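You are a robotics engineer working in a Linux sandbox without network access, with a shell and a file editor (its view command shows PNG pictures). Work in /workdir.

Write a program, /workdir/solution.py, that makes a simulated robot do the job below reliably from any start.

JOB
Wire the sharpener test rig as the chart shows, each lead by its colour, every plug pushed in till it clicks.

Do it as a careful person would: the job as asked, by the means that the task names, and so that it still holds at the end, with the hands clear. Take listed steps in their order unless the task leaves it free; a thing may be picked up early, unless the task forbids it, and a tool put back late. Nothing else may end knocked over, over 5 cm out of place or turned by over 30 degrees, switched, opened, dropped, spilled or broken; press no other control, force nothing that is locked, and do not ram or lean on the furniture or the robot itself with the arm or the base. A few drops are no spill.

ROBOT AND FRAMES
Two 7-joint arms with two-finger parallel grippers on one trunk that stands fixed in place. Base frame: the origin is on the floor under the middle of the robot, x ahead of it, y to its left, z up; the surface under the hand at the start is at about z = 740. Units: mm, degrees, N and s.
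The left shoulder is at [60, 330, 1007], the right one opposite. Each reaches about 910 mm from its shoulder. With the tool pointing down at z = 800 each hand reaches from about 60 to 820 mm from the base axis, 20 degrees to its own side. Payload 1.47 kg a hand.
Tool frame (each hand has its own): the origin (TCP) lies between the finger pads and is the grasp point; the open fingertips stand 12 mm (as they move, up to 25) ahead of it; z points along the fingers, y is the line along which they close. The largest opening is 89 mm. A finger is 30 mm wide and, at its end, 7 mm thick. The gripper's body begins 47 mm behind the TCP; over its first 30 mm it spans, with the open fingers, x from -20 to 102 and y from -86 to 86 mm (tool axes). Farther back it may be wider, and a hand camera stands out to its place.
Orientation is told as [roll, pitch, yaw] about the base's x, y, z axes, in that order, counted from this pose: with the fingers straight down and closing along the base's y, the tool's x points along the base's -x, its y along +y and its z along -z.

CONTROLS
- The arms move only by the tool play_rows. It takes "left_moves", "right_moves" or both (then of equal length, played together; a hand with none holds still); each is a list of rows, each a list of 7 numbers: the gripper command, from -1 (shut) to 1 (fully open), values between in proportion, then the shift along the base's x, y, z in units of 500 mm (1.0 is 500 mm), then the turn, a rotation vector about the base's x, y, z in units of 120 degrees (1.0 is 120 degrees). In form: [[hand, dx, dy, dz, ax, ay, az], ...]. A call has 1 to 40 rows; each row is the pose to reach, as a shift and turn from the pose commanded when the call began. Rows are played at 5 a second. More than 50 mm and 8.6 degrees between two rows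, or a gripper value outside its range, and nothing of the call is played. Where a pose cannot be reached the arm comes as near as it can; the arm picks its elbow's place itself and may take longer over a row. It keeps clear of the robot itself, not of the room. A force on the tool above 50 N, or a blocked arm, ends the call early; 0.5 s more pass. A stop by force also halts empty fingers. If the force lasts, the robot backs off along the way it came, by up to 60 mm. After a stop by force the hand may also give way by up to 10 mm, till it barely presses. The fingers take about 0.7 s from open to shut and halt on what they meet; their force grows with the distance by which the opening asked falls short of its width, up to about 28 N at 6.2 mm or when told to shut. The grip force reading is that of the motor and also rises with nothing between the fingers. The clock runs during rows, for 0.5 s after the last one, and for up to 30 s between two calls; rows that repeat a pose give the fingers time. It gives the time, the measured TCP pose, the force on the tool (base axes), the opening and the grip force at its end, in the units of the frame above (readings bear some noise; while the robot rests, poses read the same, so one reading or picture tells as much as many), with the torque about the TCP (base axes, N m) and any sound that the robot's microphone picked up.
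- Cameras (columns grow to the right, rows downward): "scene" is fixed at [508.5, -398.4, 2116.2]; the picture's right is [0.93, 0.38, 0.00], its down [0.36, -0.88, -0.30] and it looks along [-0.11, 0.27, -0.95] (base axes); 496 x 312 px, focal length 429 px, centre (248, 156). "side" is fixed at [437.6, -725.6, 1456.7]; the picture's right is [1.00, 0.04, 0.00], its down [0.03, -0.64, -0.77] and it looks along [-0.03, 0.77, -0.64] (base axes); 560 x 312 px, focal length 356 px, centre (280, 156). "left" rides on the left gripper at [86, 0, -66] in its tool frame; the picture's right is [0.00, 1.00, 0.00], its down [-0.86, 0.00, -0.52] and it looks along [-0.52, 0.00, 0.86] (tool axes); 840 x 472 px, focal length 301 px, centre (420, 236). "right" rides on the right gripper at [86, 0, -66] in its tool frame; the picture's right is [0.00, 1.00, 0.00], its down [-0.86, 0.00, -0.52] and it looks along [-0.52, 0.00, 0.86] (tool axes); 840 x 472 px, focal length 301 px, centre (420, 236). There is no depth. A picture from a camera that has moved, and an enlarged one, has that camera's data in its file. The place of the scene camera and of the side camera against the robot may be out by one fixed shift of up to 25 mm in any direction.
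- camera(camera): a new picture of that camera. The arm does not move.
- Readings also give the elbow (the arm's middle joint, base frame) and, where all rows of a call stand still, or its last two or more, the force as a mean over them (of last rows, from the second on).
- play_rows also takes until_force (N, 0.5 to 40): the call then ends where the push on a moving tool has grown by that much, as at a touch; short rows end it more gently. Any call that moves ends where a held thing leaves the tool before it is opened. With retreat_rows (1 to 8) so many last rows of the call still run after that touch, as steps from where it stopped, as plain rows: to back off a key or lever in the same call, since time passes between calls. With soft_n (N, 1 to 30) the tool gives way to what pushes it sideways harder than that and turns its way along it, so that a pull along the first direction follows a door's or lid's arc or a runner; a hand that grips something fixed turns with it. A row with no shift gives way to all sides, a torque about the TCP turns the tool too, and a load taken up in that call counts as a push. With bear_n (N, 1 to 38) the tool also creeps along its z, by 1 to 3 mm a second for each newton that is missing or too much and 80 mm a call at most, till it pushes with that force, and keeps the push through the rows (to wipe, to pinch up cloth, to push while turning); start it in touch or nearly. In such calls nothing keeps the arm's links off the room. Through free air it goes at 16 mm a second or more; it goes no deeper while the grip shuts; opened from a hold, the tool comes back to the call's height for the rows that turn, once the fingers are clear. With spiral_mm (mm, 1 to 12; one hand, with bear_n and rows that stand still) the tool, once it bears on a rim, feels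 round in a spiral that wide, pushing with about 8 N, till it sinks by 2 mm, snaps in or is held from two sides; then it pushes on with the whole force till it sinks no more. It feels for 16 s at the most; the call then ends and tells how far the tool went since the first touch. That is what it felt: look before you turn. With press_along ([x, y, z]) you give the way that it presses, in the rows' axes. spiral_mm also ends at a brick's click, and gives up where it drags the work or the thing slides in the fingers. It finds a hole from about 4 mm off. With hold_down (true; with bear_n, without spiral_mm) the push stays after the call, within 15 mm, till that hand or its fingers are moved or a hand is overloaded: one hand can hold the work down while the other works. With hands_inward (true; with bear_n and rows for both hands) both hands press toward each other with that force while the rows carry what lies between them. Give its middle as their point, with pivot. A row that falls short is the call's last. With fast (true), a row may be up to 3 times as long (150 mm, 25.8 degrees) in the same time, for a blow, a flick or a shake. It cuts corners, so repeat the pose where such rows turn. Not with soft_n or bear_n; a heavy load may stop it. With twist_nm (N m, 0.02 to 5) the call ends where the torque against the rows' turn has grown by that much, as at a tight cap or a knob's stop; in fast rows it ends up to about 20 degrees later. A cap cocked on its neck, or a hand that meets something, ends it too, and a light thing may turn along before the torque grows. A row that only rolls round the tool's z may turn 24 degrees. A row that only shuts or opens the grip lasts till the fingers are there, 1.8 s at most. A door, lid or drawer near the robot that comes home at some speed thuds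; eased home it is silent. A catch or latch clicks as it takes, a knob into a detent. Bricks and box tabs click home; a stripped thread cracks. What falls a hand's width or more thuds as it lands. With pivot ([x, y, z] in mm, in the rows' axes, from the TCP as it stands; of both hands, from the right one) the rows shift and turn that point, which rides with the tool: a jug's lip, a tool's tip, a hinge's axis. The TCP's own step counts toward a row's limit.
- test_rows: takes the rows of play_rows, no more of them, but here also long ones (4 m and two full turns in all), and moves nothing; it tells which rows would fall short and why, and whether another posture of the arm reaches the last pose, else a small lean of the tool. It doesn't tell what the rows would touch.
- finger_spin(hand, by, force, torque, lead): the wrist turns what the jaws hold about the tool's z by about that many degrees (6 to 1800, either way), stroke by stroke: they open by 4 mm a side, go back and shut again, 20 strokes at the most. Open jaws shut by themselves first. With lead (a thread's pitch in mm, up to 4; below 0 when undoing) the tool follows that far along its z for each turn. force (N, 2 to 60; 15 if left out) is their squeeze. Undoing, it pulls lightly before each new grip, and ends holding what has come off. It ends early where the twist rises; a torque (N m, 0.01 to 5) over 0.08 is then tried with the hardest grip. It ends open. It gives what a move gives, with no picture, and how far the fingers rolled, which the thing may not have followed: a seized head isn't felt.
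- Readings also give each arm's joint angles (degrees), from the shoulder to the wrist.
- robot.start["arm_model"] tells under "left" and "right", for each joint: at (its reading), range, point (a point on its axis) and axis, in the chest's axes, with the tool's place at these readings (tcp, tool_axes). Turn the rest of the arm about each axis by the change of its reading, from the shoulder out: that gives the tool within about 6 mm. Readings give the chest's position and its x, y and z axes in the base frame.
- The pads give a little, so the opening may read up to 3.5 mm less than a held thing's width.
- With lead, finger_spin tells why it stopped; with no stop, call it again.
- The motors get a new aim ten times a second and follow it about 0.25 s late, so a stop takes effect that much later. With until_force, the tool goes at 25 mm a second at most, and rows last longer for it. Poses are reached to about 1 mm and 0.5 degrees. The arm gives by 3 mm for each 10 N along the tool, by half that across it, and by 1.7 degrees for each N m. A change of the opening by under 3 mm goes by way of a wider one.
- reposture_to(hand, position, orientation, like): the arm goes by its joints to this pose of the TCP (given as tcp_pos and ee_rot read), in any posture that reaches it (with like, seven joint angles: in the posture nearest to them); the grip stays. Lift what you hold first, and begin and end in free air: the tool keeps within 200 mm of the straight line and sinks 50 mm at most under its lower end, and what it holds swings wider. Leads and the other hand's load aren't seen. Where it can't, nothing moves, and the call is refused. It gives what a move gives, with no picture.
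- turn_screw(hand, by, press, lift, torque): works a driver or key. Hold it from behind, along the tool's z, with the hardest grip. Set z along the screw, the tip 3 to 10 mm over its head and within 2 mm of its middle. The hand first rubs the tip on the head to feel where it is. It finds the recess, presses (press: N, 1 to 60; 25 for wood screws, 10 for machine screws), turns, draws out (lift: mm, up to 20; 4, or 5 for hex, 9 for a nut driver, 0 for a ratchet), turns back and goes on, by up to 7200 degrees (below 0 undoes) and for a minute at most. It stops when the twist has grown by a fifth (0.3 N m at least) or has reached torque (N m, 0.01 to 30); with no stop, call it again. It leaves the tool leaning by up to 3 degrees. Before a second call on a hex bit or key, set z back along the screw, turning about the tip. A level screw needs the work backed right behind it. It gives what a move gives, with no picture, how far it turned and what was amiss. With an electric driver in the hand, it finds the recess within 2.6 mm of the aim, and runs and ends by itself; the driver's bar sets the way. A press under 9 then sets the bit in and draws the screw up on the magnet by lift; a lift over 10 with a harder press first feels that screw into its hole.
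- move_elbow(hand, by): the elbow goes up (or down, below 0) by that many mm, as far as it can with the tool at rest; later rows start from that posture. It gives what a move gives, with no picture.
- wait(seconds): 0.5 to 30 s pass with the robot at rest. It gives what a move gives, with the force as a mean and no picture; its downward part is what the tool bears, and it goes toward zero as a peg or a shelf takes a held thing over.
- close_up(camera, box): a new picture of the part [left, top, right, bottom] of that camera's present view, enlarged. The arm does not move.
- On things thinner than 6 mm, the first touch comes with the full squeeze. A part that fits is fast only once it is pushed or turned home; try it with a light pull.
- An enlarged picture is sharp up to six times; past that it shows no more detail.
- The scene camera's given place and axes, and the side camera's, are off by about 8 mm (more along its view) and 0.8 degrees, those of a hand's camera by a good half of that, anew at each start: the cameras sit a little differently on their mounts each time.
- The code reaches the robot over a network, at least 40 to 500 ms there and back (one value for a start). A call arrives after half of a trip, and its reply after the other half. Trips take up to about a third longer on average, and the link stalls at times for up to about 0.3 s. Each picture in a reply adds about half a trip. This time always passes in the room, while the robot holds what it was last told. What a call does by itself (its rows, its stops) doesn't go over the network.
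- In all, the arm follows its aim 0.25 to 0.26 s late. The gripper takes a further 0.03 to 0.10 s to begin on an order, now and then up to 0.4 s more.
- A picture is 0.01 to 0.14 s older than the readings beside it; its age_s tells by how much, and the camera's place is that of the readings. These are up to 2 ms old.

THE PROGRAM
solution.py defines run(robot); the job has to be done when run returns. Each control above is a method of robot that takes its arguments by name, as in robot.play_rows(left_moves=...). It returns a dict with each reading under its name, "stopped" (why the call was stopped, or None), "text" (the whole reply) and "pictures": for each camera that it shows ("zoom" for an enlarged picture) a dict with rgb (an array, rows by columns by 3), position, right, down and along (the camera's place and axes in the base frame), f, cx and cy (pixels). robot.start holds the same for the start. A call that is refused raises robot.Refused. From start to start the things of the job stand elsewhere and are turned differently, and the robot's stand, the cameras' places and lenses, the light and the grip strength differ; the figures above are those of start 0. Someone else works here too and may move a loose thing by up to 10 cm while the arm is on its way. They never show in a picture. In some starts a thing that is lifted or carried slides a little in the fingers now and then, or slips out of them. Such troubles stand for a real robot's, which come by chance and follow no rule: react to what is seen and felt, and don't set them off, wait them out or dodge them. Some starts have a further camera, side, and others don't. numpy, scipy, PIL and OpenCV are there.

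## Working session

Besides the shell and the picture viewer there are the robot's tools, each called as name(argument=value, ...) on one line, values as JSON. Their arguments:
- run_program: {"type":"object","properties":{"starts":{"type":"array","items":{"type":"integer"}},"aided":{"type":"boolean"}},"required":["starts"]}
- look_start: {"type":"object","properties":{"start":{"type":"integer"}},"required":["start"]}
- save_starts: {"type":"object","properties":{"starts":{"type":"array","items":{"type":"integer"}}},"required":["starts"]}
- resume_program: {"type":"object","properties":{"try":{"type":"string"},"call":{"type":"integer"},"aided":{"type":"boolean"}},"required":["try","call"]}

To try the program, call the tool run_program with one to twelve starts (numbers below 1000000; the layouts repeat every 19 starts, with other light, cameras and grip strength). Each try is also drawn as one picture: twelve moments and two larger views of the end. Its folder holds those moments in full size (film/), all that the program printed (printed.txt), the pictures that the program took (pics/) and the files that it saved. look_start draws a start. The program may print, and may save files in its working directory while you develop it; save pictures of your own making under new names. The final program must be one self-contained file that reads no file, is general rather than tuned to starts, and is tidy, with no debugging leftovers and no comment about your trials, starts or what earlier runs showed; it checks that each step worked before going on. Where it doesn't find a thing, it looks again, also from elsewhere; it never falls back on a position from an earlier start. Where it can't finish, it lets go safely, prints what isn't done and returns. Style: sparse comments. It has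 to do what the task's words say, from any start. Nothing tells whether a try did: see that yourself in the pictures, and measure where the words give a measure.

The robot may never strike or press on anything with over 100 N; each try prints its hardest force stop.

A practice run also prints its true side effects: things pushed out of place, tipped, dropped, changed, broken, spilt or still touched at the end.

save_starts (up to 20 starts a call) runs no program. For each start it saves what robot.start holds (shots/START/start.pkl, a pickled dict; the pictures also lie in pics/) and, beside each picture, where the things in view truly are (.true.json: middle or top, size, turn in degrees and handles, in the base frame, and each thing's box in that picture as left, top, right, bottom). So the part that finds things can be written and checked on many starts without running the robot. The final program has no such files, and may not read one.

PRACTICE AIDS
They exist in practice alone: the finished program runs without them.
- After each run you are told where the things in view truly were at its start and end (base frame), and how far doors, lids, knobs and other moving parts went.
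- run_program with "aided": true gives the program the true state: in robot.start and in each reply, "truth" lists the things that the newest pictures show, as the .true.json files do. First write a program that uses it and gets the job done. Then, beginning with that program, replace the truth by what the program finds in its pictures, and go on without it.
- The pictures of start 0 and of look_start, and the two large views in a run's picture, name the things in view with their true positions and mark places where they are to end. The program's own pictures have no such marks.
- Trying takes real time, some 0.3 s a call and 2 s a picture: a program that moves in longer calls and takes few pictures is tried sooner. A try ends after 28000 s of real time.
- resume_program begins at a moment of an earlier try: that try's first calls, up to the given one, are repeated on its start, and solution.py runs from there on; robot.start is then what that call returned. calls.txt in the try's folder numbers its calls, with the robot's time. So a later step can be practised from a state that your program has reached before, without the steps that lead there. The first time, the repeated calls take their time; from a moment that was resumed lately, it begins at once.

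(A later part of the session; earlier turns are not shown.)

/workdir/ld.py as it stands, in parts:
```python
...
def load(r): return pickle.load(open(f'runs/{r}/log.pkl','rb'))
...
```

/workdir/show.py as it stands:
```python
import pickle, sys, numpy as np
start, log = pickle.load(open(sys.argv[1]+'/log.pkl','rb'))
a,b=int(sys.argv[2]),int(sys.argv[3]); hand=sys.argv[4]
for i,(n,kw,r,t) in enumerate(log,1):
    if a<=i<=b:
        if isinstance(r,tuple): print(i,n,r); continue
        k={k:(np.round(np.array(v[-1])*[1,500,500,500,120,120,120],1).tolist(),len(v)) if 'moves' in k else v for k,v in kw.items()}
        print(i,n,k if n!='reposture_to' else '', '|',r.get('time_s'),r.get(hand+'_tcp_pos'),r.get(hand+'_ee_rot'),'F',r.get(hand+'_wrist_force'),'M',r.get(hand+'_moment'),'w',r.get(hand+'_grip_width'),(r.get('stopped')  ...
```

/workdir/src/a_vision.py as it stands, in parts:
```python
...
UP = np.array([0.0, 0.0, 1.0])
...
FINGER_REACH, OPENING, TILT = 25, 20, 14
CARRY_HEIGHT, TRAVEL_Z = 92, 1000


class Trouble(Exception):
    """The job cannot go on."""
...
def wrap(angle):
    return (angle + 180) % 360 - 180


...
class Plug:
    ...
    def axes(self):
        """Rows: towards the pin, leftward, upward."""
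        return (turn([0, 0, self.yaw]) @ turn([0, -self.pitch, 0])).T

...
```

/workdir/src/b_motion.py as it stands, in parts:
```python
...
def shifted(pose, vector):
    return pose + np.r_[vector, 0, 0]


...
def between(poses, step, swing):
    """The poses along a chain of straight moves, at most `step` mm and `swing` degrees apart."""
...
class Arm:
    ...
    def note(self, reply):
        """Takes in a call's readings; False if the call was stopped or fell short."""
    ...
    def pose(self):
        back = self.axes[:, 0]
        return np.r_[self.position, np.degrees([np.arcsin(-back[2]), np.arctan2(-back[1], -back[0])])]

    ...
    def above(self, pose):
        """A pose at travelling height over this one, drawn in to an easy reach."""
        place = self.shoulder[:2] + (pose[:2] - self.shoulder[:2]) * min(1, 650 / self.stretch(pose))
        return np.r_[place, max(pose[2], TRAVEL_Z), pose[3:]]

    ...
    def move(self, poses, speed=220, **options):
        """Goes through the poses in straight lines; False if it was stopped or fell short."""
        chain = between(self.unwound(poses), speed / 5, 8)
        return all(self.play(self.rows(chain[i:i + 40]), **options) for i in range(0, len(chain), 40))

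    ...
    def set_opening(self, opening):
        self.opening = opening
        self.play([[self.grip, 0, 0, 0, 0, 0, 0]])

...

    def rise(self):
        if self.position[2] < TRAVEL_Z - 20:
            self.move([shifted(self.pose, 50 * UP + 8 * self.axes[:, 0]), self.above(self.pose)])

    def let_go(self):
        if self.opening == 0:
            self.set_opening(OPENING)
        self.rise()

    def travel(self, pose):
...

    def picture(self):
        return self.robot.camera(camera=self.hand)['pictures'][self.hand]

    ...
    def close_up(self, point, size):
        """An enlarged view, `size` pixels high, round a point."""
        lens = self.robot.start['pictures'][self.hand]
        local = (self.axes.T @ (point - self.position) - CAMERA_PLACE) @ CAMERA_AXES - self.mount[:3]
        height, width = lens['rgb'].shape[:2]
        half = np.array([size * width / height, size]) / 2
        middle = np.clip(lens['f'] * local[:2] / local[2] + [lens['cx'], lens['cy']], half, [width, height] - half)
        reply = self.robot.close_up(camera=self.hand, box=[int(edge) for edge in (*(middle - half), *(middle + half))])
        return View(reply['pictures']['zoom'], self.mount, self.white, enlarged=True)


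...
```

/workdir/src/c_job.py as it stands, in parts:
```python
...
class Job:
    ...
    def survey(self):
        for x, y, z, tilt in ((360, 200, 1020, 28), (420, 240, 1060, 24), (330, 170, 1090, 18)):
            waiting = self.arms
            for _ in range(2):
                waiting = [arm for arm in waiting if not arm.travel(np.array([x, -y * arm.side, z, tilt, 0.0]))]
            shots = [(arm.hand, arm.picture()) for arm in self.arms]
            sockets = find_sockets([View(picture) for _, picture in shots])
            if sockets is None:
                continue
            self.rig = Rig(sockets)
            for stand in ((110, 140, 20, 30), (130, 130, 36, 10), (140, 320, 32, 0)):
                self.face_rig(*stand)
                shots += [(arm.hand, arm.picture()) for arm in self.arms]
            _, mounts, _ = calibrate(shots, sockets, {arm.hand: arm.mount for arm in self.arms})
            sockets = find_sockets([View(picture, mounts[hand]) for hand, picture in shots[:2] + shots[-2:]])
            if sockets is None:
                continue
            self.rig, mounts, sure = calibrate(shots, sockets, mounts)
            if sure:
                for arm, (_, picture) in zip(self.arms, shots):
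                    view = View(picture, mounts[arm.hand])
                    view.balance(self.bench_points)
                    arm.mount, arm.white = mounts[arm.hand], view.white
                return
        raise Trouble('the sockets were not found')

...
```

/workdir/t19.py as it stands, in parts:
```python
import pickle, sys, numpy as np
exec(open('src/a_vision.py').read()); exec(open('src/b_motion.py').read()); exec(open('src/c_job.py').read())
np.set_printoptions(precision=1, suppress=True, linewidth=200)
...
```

```bash
cd /workdir; python3 show.py runs/013_start30 44 82 left | cut -c1-260; grep -n -E "#(4[4-9]|5[0-9]|6[0-9]|7[0-9]) " runs/013_start30/printed.txt | cut -c1-260; python3 - <<'E'
import pickle
s,log=pickle.load(open('/workdir/runs/013_start30/log.pkl','rb'))
for i in (44,45,46,50,64): print(i+1, log[i][0], [k for k in log[i][2]], list(log[i][2].get('pictures',{})), log[i][2].get('stopped'))
E
```

```text
44 play_rows {'left_moves': ([-1.0, 0.0, 0.0, 0.0, 0.0, 0.0, 0.0], 1)} | 75.9 [452.9, 237.9, 773.1] [-0.2, -13.6, 18.8] F [0.1, 0.0, 0.1] M [0.01, -0.02, 0.01] w 13.7  
45 play_rows {'left_moves': ([-1.0, 103.3, -117.7, 33.8, 0.3, -0.4, -18.7], 12)} | 79.0 [558.3, 121.6, 806.4] [0.1, -14.1, -0.3] F [-0.1, -0.1, -0.4] M [0.04, 0.03, 0.01] w 13.7  
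46 close_up {'camera': 'left', 'box': [295, 243, 544, 383]} | None None None F None M None w None  
47 play_rows {'left_moves': ([-1.0, 26.6, -1.4, 0.2, -0.1, -2.2, 0.4], 12), 'until_force': 6} | 82.4 [576.0, 119.1, 805.5] [-0.1, -16.4, 0.2] F [-1.6, 1.0, 0.0] M [0.0, 0.05, 0.0] w 13.5 stopped in row 11 (l 
48 play_rows {'left_moves': ([-1.0, -16.1, 1.1, 1.1, 0.1, 0.1, -0.1], 3)} | 83.7 [560.8, 119.6, 806.3] [-0.1, -16.5, 0.3] F [-0.7, 0.9, 0.0] M [-0.01, -0.01, 0.0] w 13.5  
49 close_up {'camera': 'left', 'box': [295, 243, 544, 383]} | None None None F None M None w None  
50 play_rows {'left_moves': ([-1.0, 24.0, 0.6, 0.4, 0.1, 1.5, -0.2], 11), 'until_force': 6} | 87.2 [576.9, 119.9, 806.3] [0.2, -14.9, 0.0] F [0.4, -1.1, 0.1] M [0.02, 0.01, -0.02] w 13.5 stopped in row 11 (l 
51 play_rows {'left_moves': ([-1.0, 0.0, 0.0, 0.0, 0.0, 0.0, 0.0], 5), 'bear_n': 9, 'spiral_mm': 6, 'press_along': [0.9999989784539506, 0.0014293673618807341, 0.0]} | 91.3 [582.9, 123.9, 808.9] [0.6, -14.8, -0.3] F [0.8, -0.8, 0.1] M [-0.01, -0.01, -0.02] w 0.
52 play_rows {'left_moves': ([-0.6, 0.0, 0.0, 0.0, 0.0, 0.0, 0.0], 1)} | 92.4 [582.8, 123.7, 808.9] [0.6, -14.8, -0.3] F [-0.1, 0.0, -0.7] M [-0.01, 0.0, -0.05] w 20.0  
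53 play_rows {'left_moves': ([-0.6, 0.0, -0.0, 191.1, -0.6, 0.0, -0.2], 6)} | 94.4 [582.0, 123.8, 999.6] [0.0, -14.8, -0.2] F [0.0, 0.5, 0.3] M [-0.05, 0.03, -0.01] w 20.0  
54 reposture_to  | 95.8 [500.7, 229.8, 1059.7] [-0.3, 7.7, 0.2] F [0.2, 0.7, -1.6] M [0.01, 0.07, -0.01] w 20.0  
55 camera {'camera': 'left'} | None None None F None M None w None  
56 reposture_to  | 99.0 [501.1, -30.5, 1059.8] [0.1, 8.0, 0.0] F [-0.6, -0.2, 0.3] M [0.05, 0.03, 0.0] w 20.0  
57 camera {'camera': 'left'} | None None None F None M None w None  
58 reposture_to  | 105.6 [577.9, 121.3, 1000.8] [0.0, -14.0, 0.5] F [-0.6, 0.0, -0.1] M [0.03, 0.02, -0.01] w 20.0  
59 test_rows {'left_moves': ([-0.6, 28.3, -1.1, -194.4, 0.0, 0.0, -0.4], 7)} | None None None F None M None w None  
60 play_rows {'left_moves': ([-0.6, 0.4, -0.5, -119.4, 0.0, -0.0, 0.1], 3)} | 107.1 [578.7, 121.7, 880.1] [0.1, -14.0, 0.4] F [0.1, -0.7, 0.0] M [0.0, -0.01, -0.01] w 20.0  
61 camera {'camera': 'left'} | None None None F None M None w None  
62 play_rows {'left_moves': ([-0.6, -0.9, -0.5, -58.2, -0.1, 0.0, -1.3], 3)} | 108.9 [578.4, 120.5, 821.6] [0.1, -14.0, -0.5] F [-0.3, -1.2, 0.2] M [0.01, -0.01, 0.0] w 20.0  
63 play_rows {'left_moves': ([-0.6, -0.6, 0.7, -19.7, -0.1, 0.0, -0.4], 5), 'until_force': 5} | 110.7 [577.9, 120.1, 803.7] [-0.3, -14.0, -0.8] F [-0.5, -0.5, 0.6] M [0.01, 0.01, -0.05] w 20.0  
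64 play_rows {'left_moves': ([-1.0, 0.0, 0.0, 0.0, 0.0, 0.0, 0.0], 1)} | 111.8 [577.9, 120.2, 803.7] [-0.3, -14.0, -0.8] F [0.0, 0.2, 0.4] M [-0.03, 0.02, 0.0] w 12.8  
65 play_rows {'left_moves': ([-1.0, 31.3, 0.0, 0.0, 0.0, 0.0, 0.0], 8), 'until_force': np.float64(30.0)} | 114.1 [600.7, 119.5, 808.9] [-0.3, -13.7, -1.1] F [-0.4, 0.3, 2.3] M [-0.01, 0.02, -0.01] w 0.0 stopped in row 8 (le 
66 play_rows {'left_moves': ([-1.0, -0.2, -0.0, -0.0, 0.0, 0.0, 0.0], 1)} | 115.1 [600.6, 119.5, 808.8] [-0.2, -13.8, -1.1] F [-0.9, 0.3, 2.2] M [0.0, 0.02, 0.0] w 0.0  
67 play_rows {'left_moves': ([-0.6, 0.0, 0.0, 0.0, 0.0, 0.0, 0.0], 1)} | 116.2 [600.7, 119.4, 807.7] [-0.2, -13.8, -1.1] F [0.4, 0.4, -0.7] M [0.0, 0.01, 0.05] w 20.2  
68 play_rows {'left_moves': ([-0.6, 0.0, 0.0, 192.3, 0.2, -0.0, 0.0], 6)} | 118.1 [601.2, 120.2, 1002.4] [-0.3, -13.8, -1.2] F [-0.2, 0.8, -0.8] M [0.01, -0.02, -0.01] w 20.2  
69 reposture_to  | 119.5 [501.0, 231.2, 1060.1] [-0.1, 7.4, 0.1] F [0.4, 0.2, -0.6] M [-0.05, -0.01, 0.01] w 20.2  
70 camera {'camera': 'left'} | None None None F None M None w None  
71 reposture_to  | 122.7 [500.8, -30.4, 1060.3] [0.1, 8.1, 0.0] F [0.4, 0.0, 0.3] M [-0.02, 0.01, 0.02] w 20.2  
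72 camera {'camera': 'left'} | None None None F None M None w None  
73 reposture_to  | 129.1 [577.0, 120.9, 999.8] [-0.1, -13.9, 0.6] F [0.2, -0.8, -0.1] M [0.0, -0.03, 0.03] w 20.2  
74 test_rows {'left_moves': ([-0.6, 29.2, -0.7, -193.5, 0.1, -0.1, -0.5], 7)} | None None None F None M None w None  
75 play_rows {'left_moves': ([-0.6, -0.1, -0.6, -119.3, 0.1, -0.1, 0.1], 3)} | 130.8 [577.2, 121.8, 880.6] [0.0, -14.1, 0.8] F [0.2, -0.6, -0.2] M [-0.03, 0.01, -0.02] w 20.2  
76 camera {'camera': 'left'} | None None None F None M None w None  
77 play_rows {'left_moves': ([-0.6, -1.0, -1.2, -59.8, -0.0, 0.1, -0.7], 3)} | 132.5 [575.7, 117.3, 819.8] [0.1, -13.9, -0.1] F [-0.5, 0.4, -0.4] M [-0.03, 0.0, 0.04] w 20.2  
78 play_rows {'left_moves': ([-0.6, 0.5, 3.3, -19.0, -0.1, -0.1, 0.1], 5), 'until_force': 5} | 134.2 [576.5, 122.0, 802.3] [0.1, -13.9, -0.1] F [0.2, -0.3, -0.8] M [0.02, 0.0, 0.02] w 20.2  
79 play_rows {'left_moves': ([-1.0, 0.0, 0.0, 0.0, 0.0, 0.0, 0.0], 1)} | 135.5 [576.4, 121.8, 803.2] [0.0, -13.9, 0.4] F [-1.1, -1.7, 1.3] M [-0.02, 0.0, -0.02] w 0.2  
80 play_rows {'left_moves': ([-0.6, 0.0, 0.0, 0.0, 0.0, 0.0, 0.0], 1)} | 136.7 [576.4, 121.8, 802.0] [0.0, -13.9, 0.4] F [-0.3, -0.4, 0.2] M [0.03, 0.01, 0.0] w 20.2  
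81 play_rows {'left_moves': ([-0.6, 0.0, 0.0, 198.0, 0.0, -0.0, -0.0], 6)} | 139.3 [578.9, 121.7, 999.6] [0.1, -13.9, 0.4] F [-0.3, 0.6, -1.0] M [0.01, 0.02, -0.06] w 20.2  
82 reposture_to  | 140.8 [500.7, 229.8, 1059.5] [-0.3, 7.7, -0.2] F [0.1, -0.3, -0.1] M [0.01, 0.04, 0.0] w 20.2  
33:76s #44 take_hold  -> True | at [452.9 237.9 773.1  13.6  18.8] w 13.7 F [0.1 0.  0.1]
34:79s #45 carry  -> True | at [558.3 121.6 806.4  14.1  -0.3] w 13.7 F [-0.1 -0.1 -0.4]
35:79s #46 held_plug  -> <[564.3 121.6 784.6] y-0 p-2.2> | at [558.3 121.6 806.4  14.1  -0.3] w 13.7 F [-0.1 -0.1 -0.4]
36:        #47 play_rows {'stopped': 'stopped in row 11 (left hand): the force on the tool changed by as much as was asked; the commanded pose now l'}
37:84s #49 held_plug  -> <[568.3 119.6 784.8] y0 p1.5> | at [560.8 119.6 806.3  16.5   0.3] w 13.5 F [-0.7  0.9  0. ]
38:        #50 play_rows {'stopped': 'stopped in row 11 (left hand): the force on the tool changed by as much as was asked; the commanded pose now l'}
39:        #51 play_rows {'stopped': 'stopped in row 5 (left hand): the held thing left the tool; the commanded pose is now the measured one'}
40:91s #51 enter  -> None | at [582.9 123.9 808.9  14.8  -0.3] w 0.0 F [ 0.8 -0.8  0.1]
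41:91s #51 give_up  -> False | at [582.9 123.9 808.9  14.8  -0.3] w 0.0 F [ 0.8 -0.8  0.1]
46:--- 99s #57 home [] out {4: 20.9} 2 views
51:106s #59 approach [Move(0 left s4 <[588.8 120.9 780. ] y1 p5.4> )] -> True | at [ 577.9  121.3 1000.8   14.     0.5] w 20.0 F [-0.6  0.  -0.1]
52:107s #61 aim  -> True | at [578.7 121.7 880.1  14.    0.4] w 20.0 F [ 0.1 -0.7  0. ]
53:112s #64 take_hold  -> True | at [577.9 120.2 803.7  14.   -0.8] w 12.8 F [0.  0.2 0.4]
54:        #65 play_rows {'stopped': 'stopped in row 8 (left hand): the held thing left the tool; the commanded pose is now the measured one'}
55:115s #66 push_home  -> False | at [600.6 119.5 808.8  13.8  -1.1] w 0.0 F [-0.9  0.3  2.2]
60:--- 123s #72 home [] out {4: 22.3} 2 views
65:129s #74 approach [Move(300 left s4 <[587.5 120.5 779.1] y1 p5.8> )] -> True | at [577.  120.9 999.8  13.9   0.6] w 20.2 F [ 0.2 -0.8 -0.1]
66:131s #76 aim  -> True | at [577.2 121.8 880.6  14.1   0.8] w 20.2 F [ 0.2 -0.6 -0.2]
67:136s #79 take_hold  -> False | at [576.4 121.8 803.2  13.9   0.4] w 0.2 F [-1.1 -1.7  1.3]
45 play_rows ['stopped', 'text', 'time_s', 'left_tcp_pos', 'left_ee_rot', 'left_wrist_force', 'left_moment', 'left_grip_width', 'left_gripper_force', 'left_joint angles', 'left_elbow', 'right_tcp_pos', 'right_ee_rot', 'right_wrist_force', 'right_moment', 'right_grip_width', 'right_gripper_force', 'right_joint angles', 'right_elbow', "left joints allow a turn about the tool's z of", 'chest position', 'chest axes', 'pictures'] [] None
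46 close_up ['stopped', 'text', '3.37 times; it has an f, cx and cy of its own', 'pictures'] ['zoom'] None
47 play_rows ['stopped', 'text', 'time_s', 'left_tcp_pos', 'left_ee_rot', 'left_wrist_force', 'left_moment', 'left_grip_width', 'left_gripper_force', 'left_joint angles', 'left_elbow', 'right_tcp_pos', 'right_ee_rot', 'right_wrist_force', 'right_moment', 'right_grip_width', 'right_gripper_force', 'right_joint angles', 'right_elbow', "left joints allow a turn about the tool's z of", 'chest position', 'chest axes', 'stopped in row 11 (left hand)', 'pictures'] [] stopped in row 11 (left hand): the force on the tool changed by as much as was asked; the commanded pose now lies on the row's line, as far along as the tool got
51 play_rows ['stopped', 'text', 'time_s', 'left_tcp_pos', 'left_ee_rot', 'left_wrist_force', 'left_mean force', 'left_moment', 'left_grip_width', 'left_gripper_force', 'left_joint angles', 'left_elbow', 'right_tcp_pos', 'right_ee_rot', 'right_wrist_force', 'right_mean force', 'right_moment', 'right_grip_width', 'right_gripper_force', 'right_joint angles', 'right_elbow', "left joints allow a turn about the tool's z of", 'the left tool went since the first touch', 'chest position', 'chest axes', 'stopped in row 5 (left hand)', 'pictures'] [] stopped in row 5 (left hand): the held thing left the tool; the commanded pose is now the measured one
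65 play_rows ['stopped', 'text', 'time_s', 'left_tcp_pos', 'left_ee_rot', 'left_wrist_force', 'left_moment', 'left_grip_width', 'left_gripper_force', 'left_joint angles', 'left_elbow', 'right_tcp_pos', 'right_ee_rot', 'right_wrist_force', 'right_moment', 'right_grip_width', 'right_gripper_force', 'right_joint angles', 'right_elbow', "left joints allow a turn about the tool's z of", 'chest position', 'chest axes', 'stopped in row 8 (left hand)', 'pictures'] [] stopped in row 8 (left hand): the held thing left the tool; the commanded pose is now the measured one
```

```bash
cd /workdir; python3 show.py runs/013_start22 119 132 left | cut -c1-260; ls runs/013_start22 runs/013_start22/film; sed -n 120,132p runs/013_start22/calls.txt | cut -c1-200
```

```text
119 play_rows {'left_moves': ([-0.6, -0.4, 0.2, -150.3, -0.2, -0.1, -0.1], 4)} | 220.6 [453.2, -70.9, 850.4] [-0.1, -13.9, 15.5] F [0.1, 0.2, -1.0] M [0.0, 0.02, -0.02] w 19.8  
120 camera {'camera': 'left'} | None None None F None M None w None  
121 play_rows {'left_moves': ([-0.6, -0.4, 0.0, -62.0, 0.1, -0.1, 0.1], 3)} | 222.4 [451.6, -71.0, 788.4] [-0.1, -13.9, 15.4] F [0.2, -0.3, 0.6] M [-0.01, 0.02, 0.01] w 19.8  
122 play_rows {'left_moves': ([-0.6, 1.2, 0.1, -20.0, 0.1, -0.1, 0.2], 6), 'until_force': 5} | 224.4 [454.0, -70.5, 768.7] [-0.1, -14.0, 16.0] F [0.0, -0.3, 0.2] M [0.02, 0.0, 0.03] w 19.8  
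123 play_rows {'left_moves': ([-1.0, 0.0, 0.0, 0.0, 0.0, 0.0, 0.0], 1)} | 225.6 [453.9, -70.5, 768.6] [-0.1, -14.0, 16.0] F [-0.5, -0.3, 0.1] M [-0.01, 0.01, 0.01] w 14.3  
124 play_rows {'left_moves': ([-1.0, 51.3, 250.0, 36.9, 0.1, 0.0, -15.9], 18), 'until_force': 7} | 233.3 [453.0, 20.4, 831.8] [-0.6, -14.2, 9.5] F [2.0, -4.1, -0.9] M [-0.09, -0.04, 0.09] w 14.3 stopped in row 9 (le 
125 play_rows {'left_moves': ([-1.0, -0.2, 57.9, -31.9, 0.5, 0.3, 0.1], 7), 'until_force': 7} | 235.0 [453.9, 24.7, 832.7] [-0.3, -14.4, 9.6] F [2.9, -6.6, -1.5] M [-0.13, -0.13, 0.1] w 14.3 stopped in row 2 (le 
126 play_rows {'left_moves': ([-1.0, 0.0, 0.0, -62.8, 0.3, 0.0, 0.1], 13), 'until_force': 4} | 238.0 [455.2, 25.0, 790.5] [0.6, -14.2, 9.3] F [2.9, -2.3, 1.6] M [-0.03, -0.16, -0.01] w 14.3 stopped in row 11 (l 
127 play_rows {'left_moves': ([-0.6, 0.0, 0.0, 0.0, 0.0, 0.0, 0.0], 1)} | 240.0 [456.0, 24.2, 791.8] [0.1, -14.6, 9.5] F [1.3, -2.9, 0.8] M [-0.06, 0.01, 0.03] w 19.7  
128 play_rows {'left_moves': ([-0.6, 0.0, -0.0, 208.2, -0.1, -0.0, -0.0], 6)} | 242.8 [471.8, 28.3, 887.2] [-0.1, -15.8, 10.5] F [12.7, -7.1, -14.3] M [-0.23, -0.44, 0.02] w 14.4 stopped in row 6 (le 
129 play_rows {'left_moves': ([-0.6, 0.0, 0.0, 112.8, 0.1, 0.0, 0.0], 4)} | 244.8 [479.2, 27.2, 892.5] [-1.4, -16.3, 11.5] F [10.4, -9.0, -14.9] M [-0.34, -0.38, 0.0] w 20.8 stopped in row 3 (le 
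130 reposture_to  | 246.1 [495.6, 36.6, 905.2] [-4.1, -17.8, 14.3] F [11.5, -16.5, -27.4] M [-0.38, -0.61, 0.15] w 14.2 stopped (left hand): 
131 reposture_to  | 247.4 [503.7, 30.0, 908.0] [-1.2, -13.9, 13.5] F [8.6, -9.0, -24.9] M [-0.38, -0.47, 0.09] w 12.3 stopped (left hand): 
132 camera {'camera': 'left'} | None None None F None M None w None  
runs/013_start22:
cal.pkl
calls.txt
film
film.png
log.pkl
pics
printed.txt
solution.py

runs/013_start22/film:
00_0s.png
01_27s.png
02_57s.png
03_85s.png
04_115s.png
05_149s.png
06_214s.png
07_272s.png
08_342s.png
09_425s.png
10_528s.png
11_623s.png
120 220.8 s camera
121 222.4 s play_rows
122 224.4 s play_rows
123 225.6 s play_rows
124 233.3 s play_rows
125 235.0 s play_rows
126 238.0 s play_rows
127 240.0 s play_rows
128 242.8 s play_rows
129 244.8 s play_rows
130 246.1 s reposture_to
131 247.4 s reposture_to
132 247.7 s camera
```

```bash
cd /workdir; cat > t33.py <<'E'
import pickle,glob,numpy as np
for d in sorted(glob.glob('runs/013_start*')):
    s,log=pickle.load(open(d+'/log.pkl','rb')); line=d[-2:]+': '; prev=None
    for i,(n,kw,r,t) in enumerate(log,1):
        if n=='play_rows' and kw.get('until_force',0)>7.5 or (n=='play_rows' and prev==i-1 and 'until_force' in kw):
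            h='left' if 'left_moves' in kw else 'right'
            if prev!=i-1: line+=f' |#{i}'
            prev=i
            line+=f" {-r[h+'_wrist_force'][0]:.0f}N"+('S' if 'snap' in str(r.get('heard')) else '')+('s' if r.get('stopped') else '')+f"({r[h+'_grip_width']})"
    print(line)
E
python3 t33.py
```

```text
19:  |#30 18NS(13.9) |#49 13NS(13.6) |#68 12NS(13.8) |#108 15NS(14.1) |#127 11N(13.7) 26N(13.7) 0Ns(13.7) |#144 19N(14.2) 20NS(14.2) |#184 20NS(13.5)
20:  |#30 15NS(13.7) |#49 22NS(14.2) |#68 19NS(13.8) |#91 15N(14.0) 3NSs(14.0) |#172 20N(13.3) 1Ns(13.3) 22N(13.3) |#192 15NS(14.3) |#210 20NS(13.5) |#228 16NS(13.9) |#243 20N(13.8) 1Ns(13.8) 22N(13.8) |#266 22N(13.9) -2Ns(13.8) 17N(13.8) |#289 17N(13.9) 27N(13.7) 2Ns(13.7)
21:  |#30 17NS(14.1) |#52 17N(13.7) 27NS(13.7) |#71 21NS(14.1) |#90 19NS(13.8) |#111 18N(13.8) -3NSs(13.8) |#130 19NS(14.1) |#149 19NS(13.9) |#170 22NS(14.1)
22:  |#30 20NS(13.9) |#49 19NS(13.6) |#67 19NS(14.1) |#88 23NS(13.9) |#172 17N(14.0) 26N(14.0) 3Ns(13.6) |#192 15NS(14.0) |#207 20N(13.6) 24N(13.6) 2Ns(13.6) |#232 14NS(14.0) |#271 19NS(13.7) |#310 25NS(13.7)
23:  |#31 16NS(13.7) |#50 9NS(13.3) |#74 19NS(13.9) |#97 22N(14.0) 23N(14.0) 3Ns(14.0) |#115 22NS(14.0) |#137 12NS(14.1) |#160 -3Ns(14.1) 12N(14.1) -2NSs(14.1) |#200 19NS(14.0) |#326 20NS(13.5)
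24:  |#30 21N(13.7) 3NSs(13.7) |#53 23NS(13.5) |#72 19NS(14.2) |#91 20NS(13.8) |#129 16NS(13.9) |#148 17NS(14.0) |#187 22NS(13.8) |#225 16NS(14.1)
25:  |#581 24N(14.0) 0Ns(14.0) 19N(14.0) |#598 -3Ns(13.5) 10N(14.0) -0Ns(13.8) |#615 21N(14.0) 3Ns(14.0) 25N(14.0) |#632 19N(14.1) 2NSs(14.1)
26:  |#30 17N(13.8) 23NS(13.8) |#53 16NS(13.6) |#71 19NS(13.5) |#94 1Ns(0.1) |#109 16N(14.0) 20NS(14.0) |#128 14NS(14.0) |#146 17NS(13.9) |#206 20NS(13.5) |#229 16NS(13.3)
27:  |#31 22NS(14.4) |#49 26NS(13.4) |#86 23NS(14.4) |#104 20NS(14.0) |#123 22NS(13.5) |#161 19NS(14.1) |#179 24NS(13.8) |#198 4NSs(14.1)
28:  |#82 19NS(14.1) |#152 13NS(13.9) |#187 10N(13.9) 22NS(13.9) |#207 18N(13.8) 28NS(13.8) |#230 17NS(14.1) |#287 14NS(13.9) |#342 -3Ns(13.6) 9N(13.6) 26NS(13.6) |#362 21N(14.0) 0NSs(14.0)
29:  |#30 17NS(13.8) |#49 20N(13.8) 2NSs(13.7) |#71 2Ns(13.6) 16N(13.6) 24N(14.0) |#88 -2Ns(13.8) 12N(13.8) 1NSs(13.8) |#112 20NS(13.6) |#167 24NS(14.0) |#185 19NS(13.8) |#204 -2Ns(13.4) 18N(13.4) -0Ns(13.4) |#221 20NS(13.9) |#259 20NS(13.9)
30:  |#65 0Ns(0.0) |#96 16NS(13.9) |#114 17NS(14.0) |#153 17NS(14.2) |#171 24NS(13.6) |#193 27N(13.8) -0Ns(13.8) 27N(13.8) |#210 22NS(14.0) |#268 21N(13.2) -1NSs(13.2) |#314 17NS(14.0) |#353 -2Ns(13.6) 19N(13.6) 21NS(13.6)
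```

```bash
cd /workdir; python3 - <<'E'
import re
def sub(path, old, new):
    s=open(path).read(); assert s.count(old)==1,(path,old,s.count(old)); open(path,'w').write(s.replace(old,new))
b='src/b_motion.py'; c='src/c_job.py'
sub(b,'''    def rise(self):
        if self.position[2] < TRAVEL_Z - 20:
            self.move([shifted(self.pose, 50 * UP + 8 * self.axes[:, 0]), self.above(self.pose)])

    def let_go(self):
        if self.opening == 0:
            self.set_opening(OPENING)
        self.rise()
''','''    def retrace(self, poses):
        """Goes back to the first of these poses from wherever on the way the hand has stopped."""
        chain, here = between(poses, 20, 8), self.pose
        at = np.argmin([np.linalg.norm(pose[:3] - here[:3]) + abs(wrap(pose[4] - here[4])) for pose in chain])
        self.move(chain[max(at - 1, 0)::-1], until_force=TAUT)

    def rise(self):
        """Leaves the bench; a cable that catches on the hand is given slack and slipped off."""
        low = self.position[2]
        for tilt, opening in ((0, 20), (35, 45), (-10, 8), (35, 70), (0, 8)):
            if self.position[2] > TRAVEL_Z - 20:
                return
            if self.move([shifted(self.pose, 50 * UP + 8 * self.axes[:, 0]), self.above(self.pose)], until_force=5):
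                return
            pull = self.force * [1, 1, 0] / max(np.linalg.norm(self.force[:2]), 1)
            self.move([shifted(self.pose, 25 * pull + (low - self.position[2]) / 2 * UP)], until_force=5)
            self.set_opening(opening)
            self.move([np.r_[self.position, tilt, self.pose[4]]], until_force=5)
        raise Trouble('a cable has caught on the hand')

    def let_go(self):
        if self.opening < OPENING:
            self.set_opening(OPENING)
        self.rise()
''')
sub(b,'''    def picture(self):
        return self.robot''','''    def settle(self):
        self.note(self.robot.wait(seconds=0.6))

    def picture(self):
        self.settle()
        return self.robot''')
sub(b,'''        lens = self.robot.start['pictures'][self.hand]
''','''        self.settle()
        lens = self.robot.start['pictures'][self.hand]
''')
sub('src/a_vision.py','''CARRY_HEIGHT, TRAVEL_Z = 92, 1000
''','''CARRY_HEIGHT, TRAVEL_Z = 92, 1000
TAUT = 7
''')
sub(c,'((110, 140, 20, 30), (130, 130, 36, 10), (140, 320, 32, 0))','((110, 140, 20, 30), (130, 130, 36, 10), (120, 160, 24, -12), (140, 320, 32, 0))')
E
grep -n "def moves" -A 22 src/c_job.py | head -5
```

```text
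179:    def moves(self, lay):
180-        for socket in self.in_socket.keys() - self.home:
181-            yield from self.by_either_arm(0, socket, self.in_socket[socket], body_grip(self.in_socket[socket]))
182-        loose = {colour: find_plugs(self.views, self.rig, colour, self.seated(colour))
183-                 for colour in COLOURS if len(self.seated(colour)) < 2}
```

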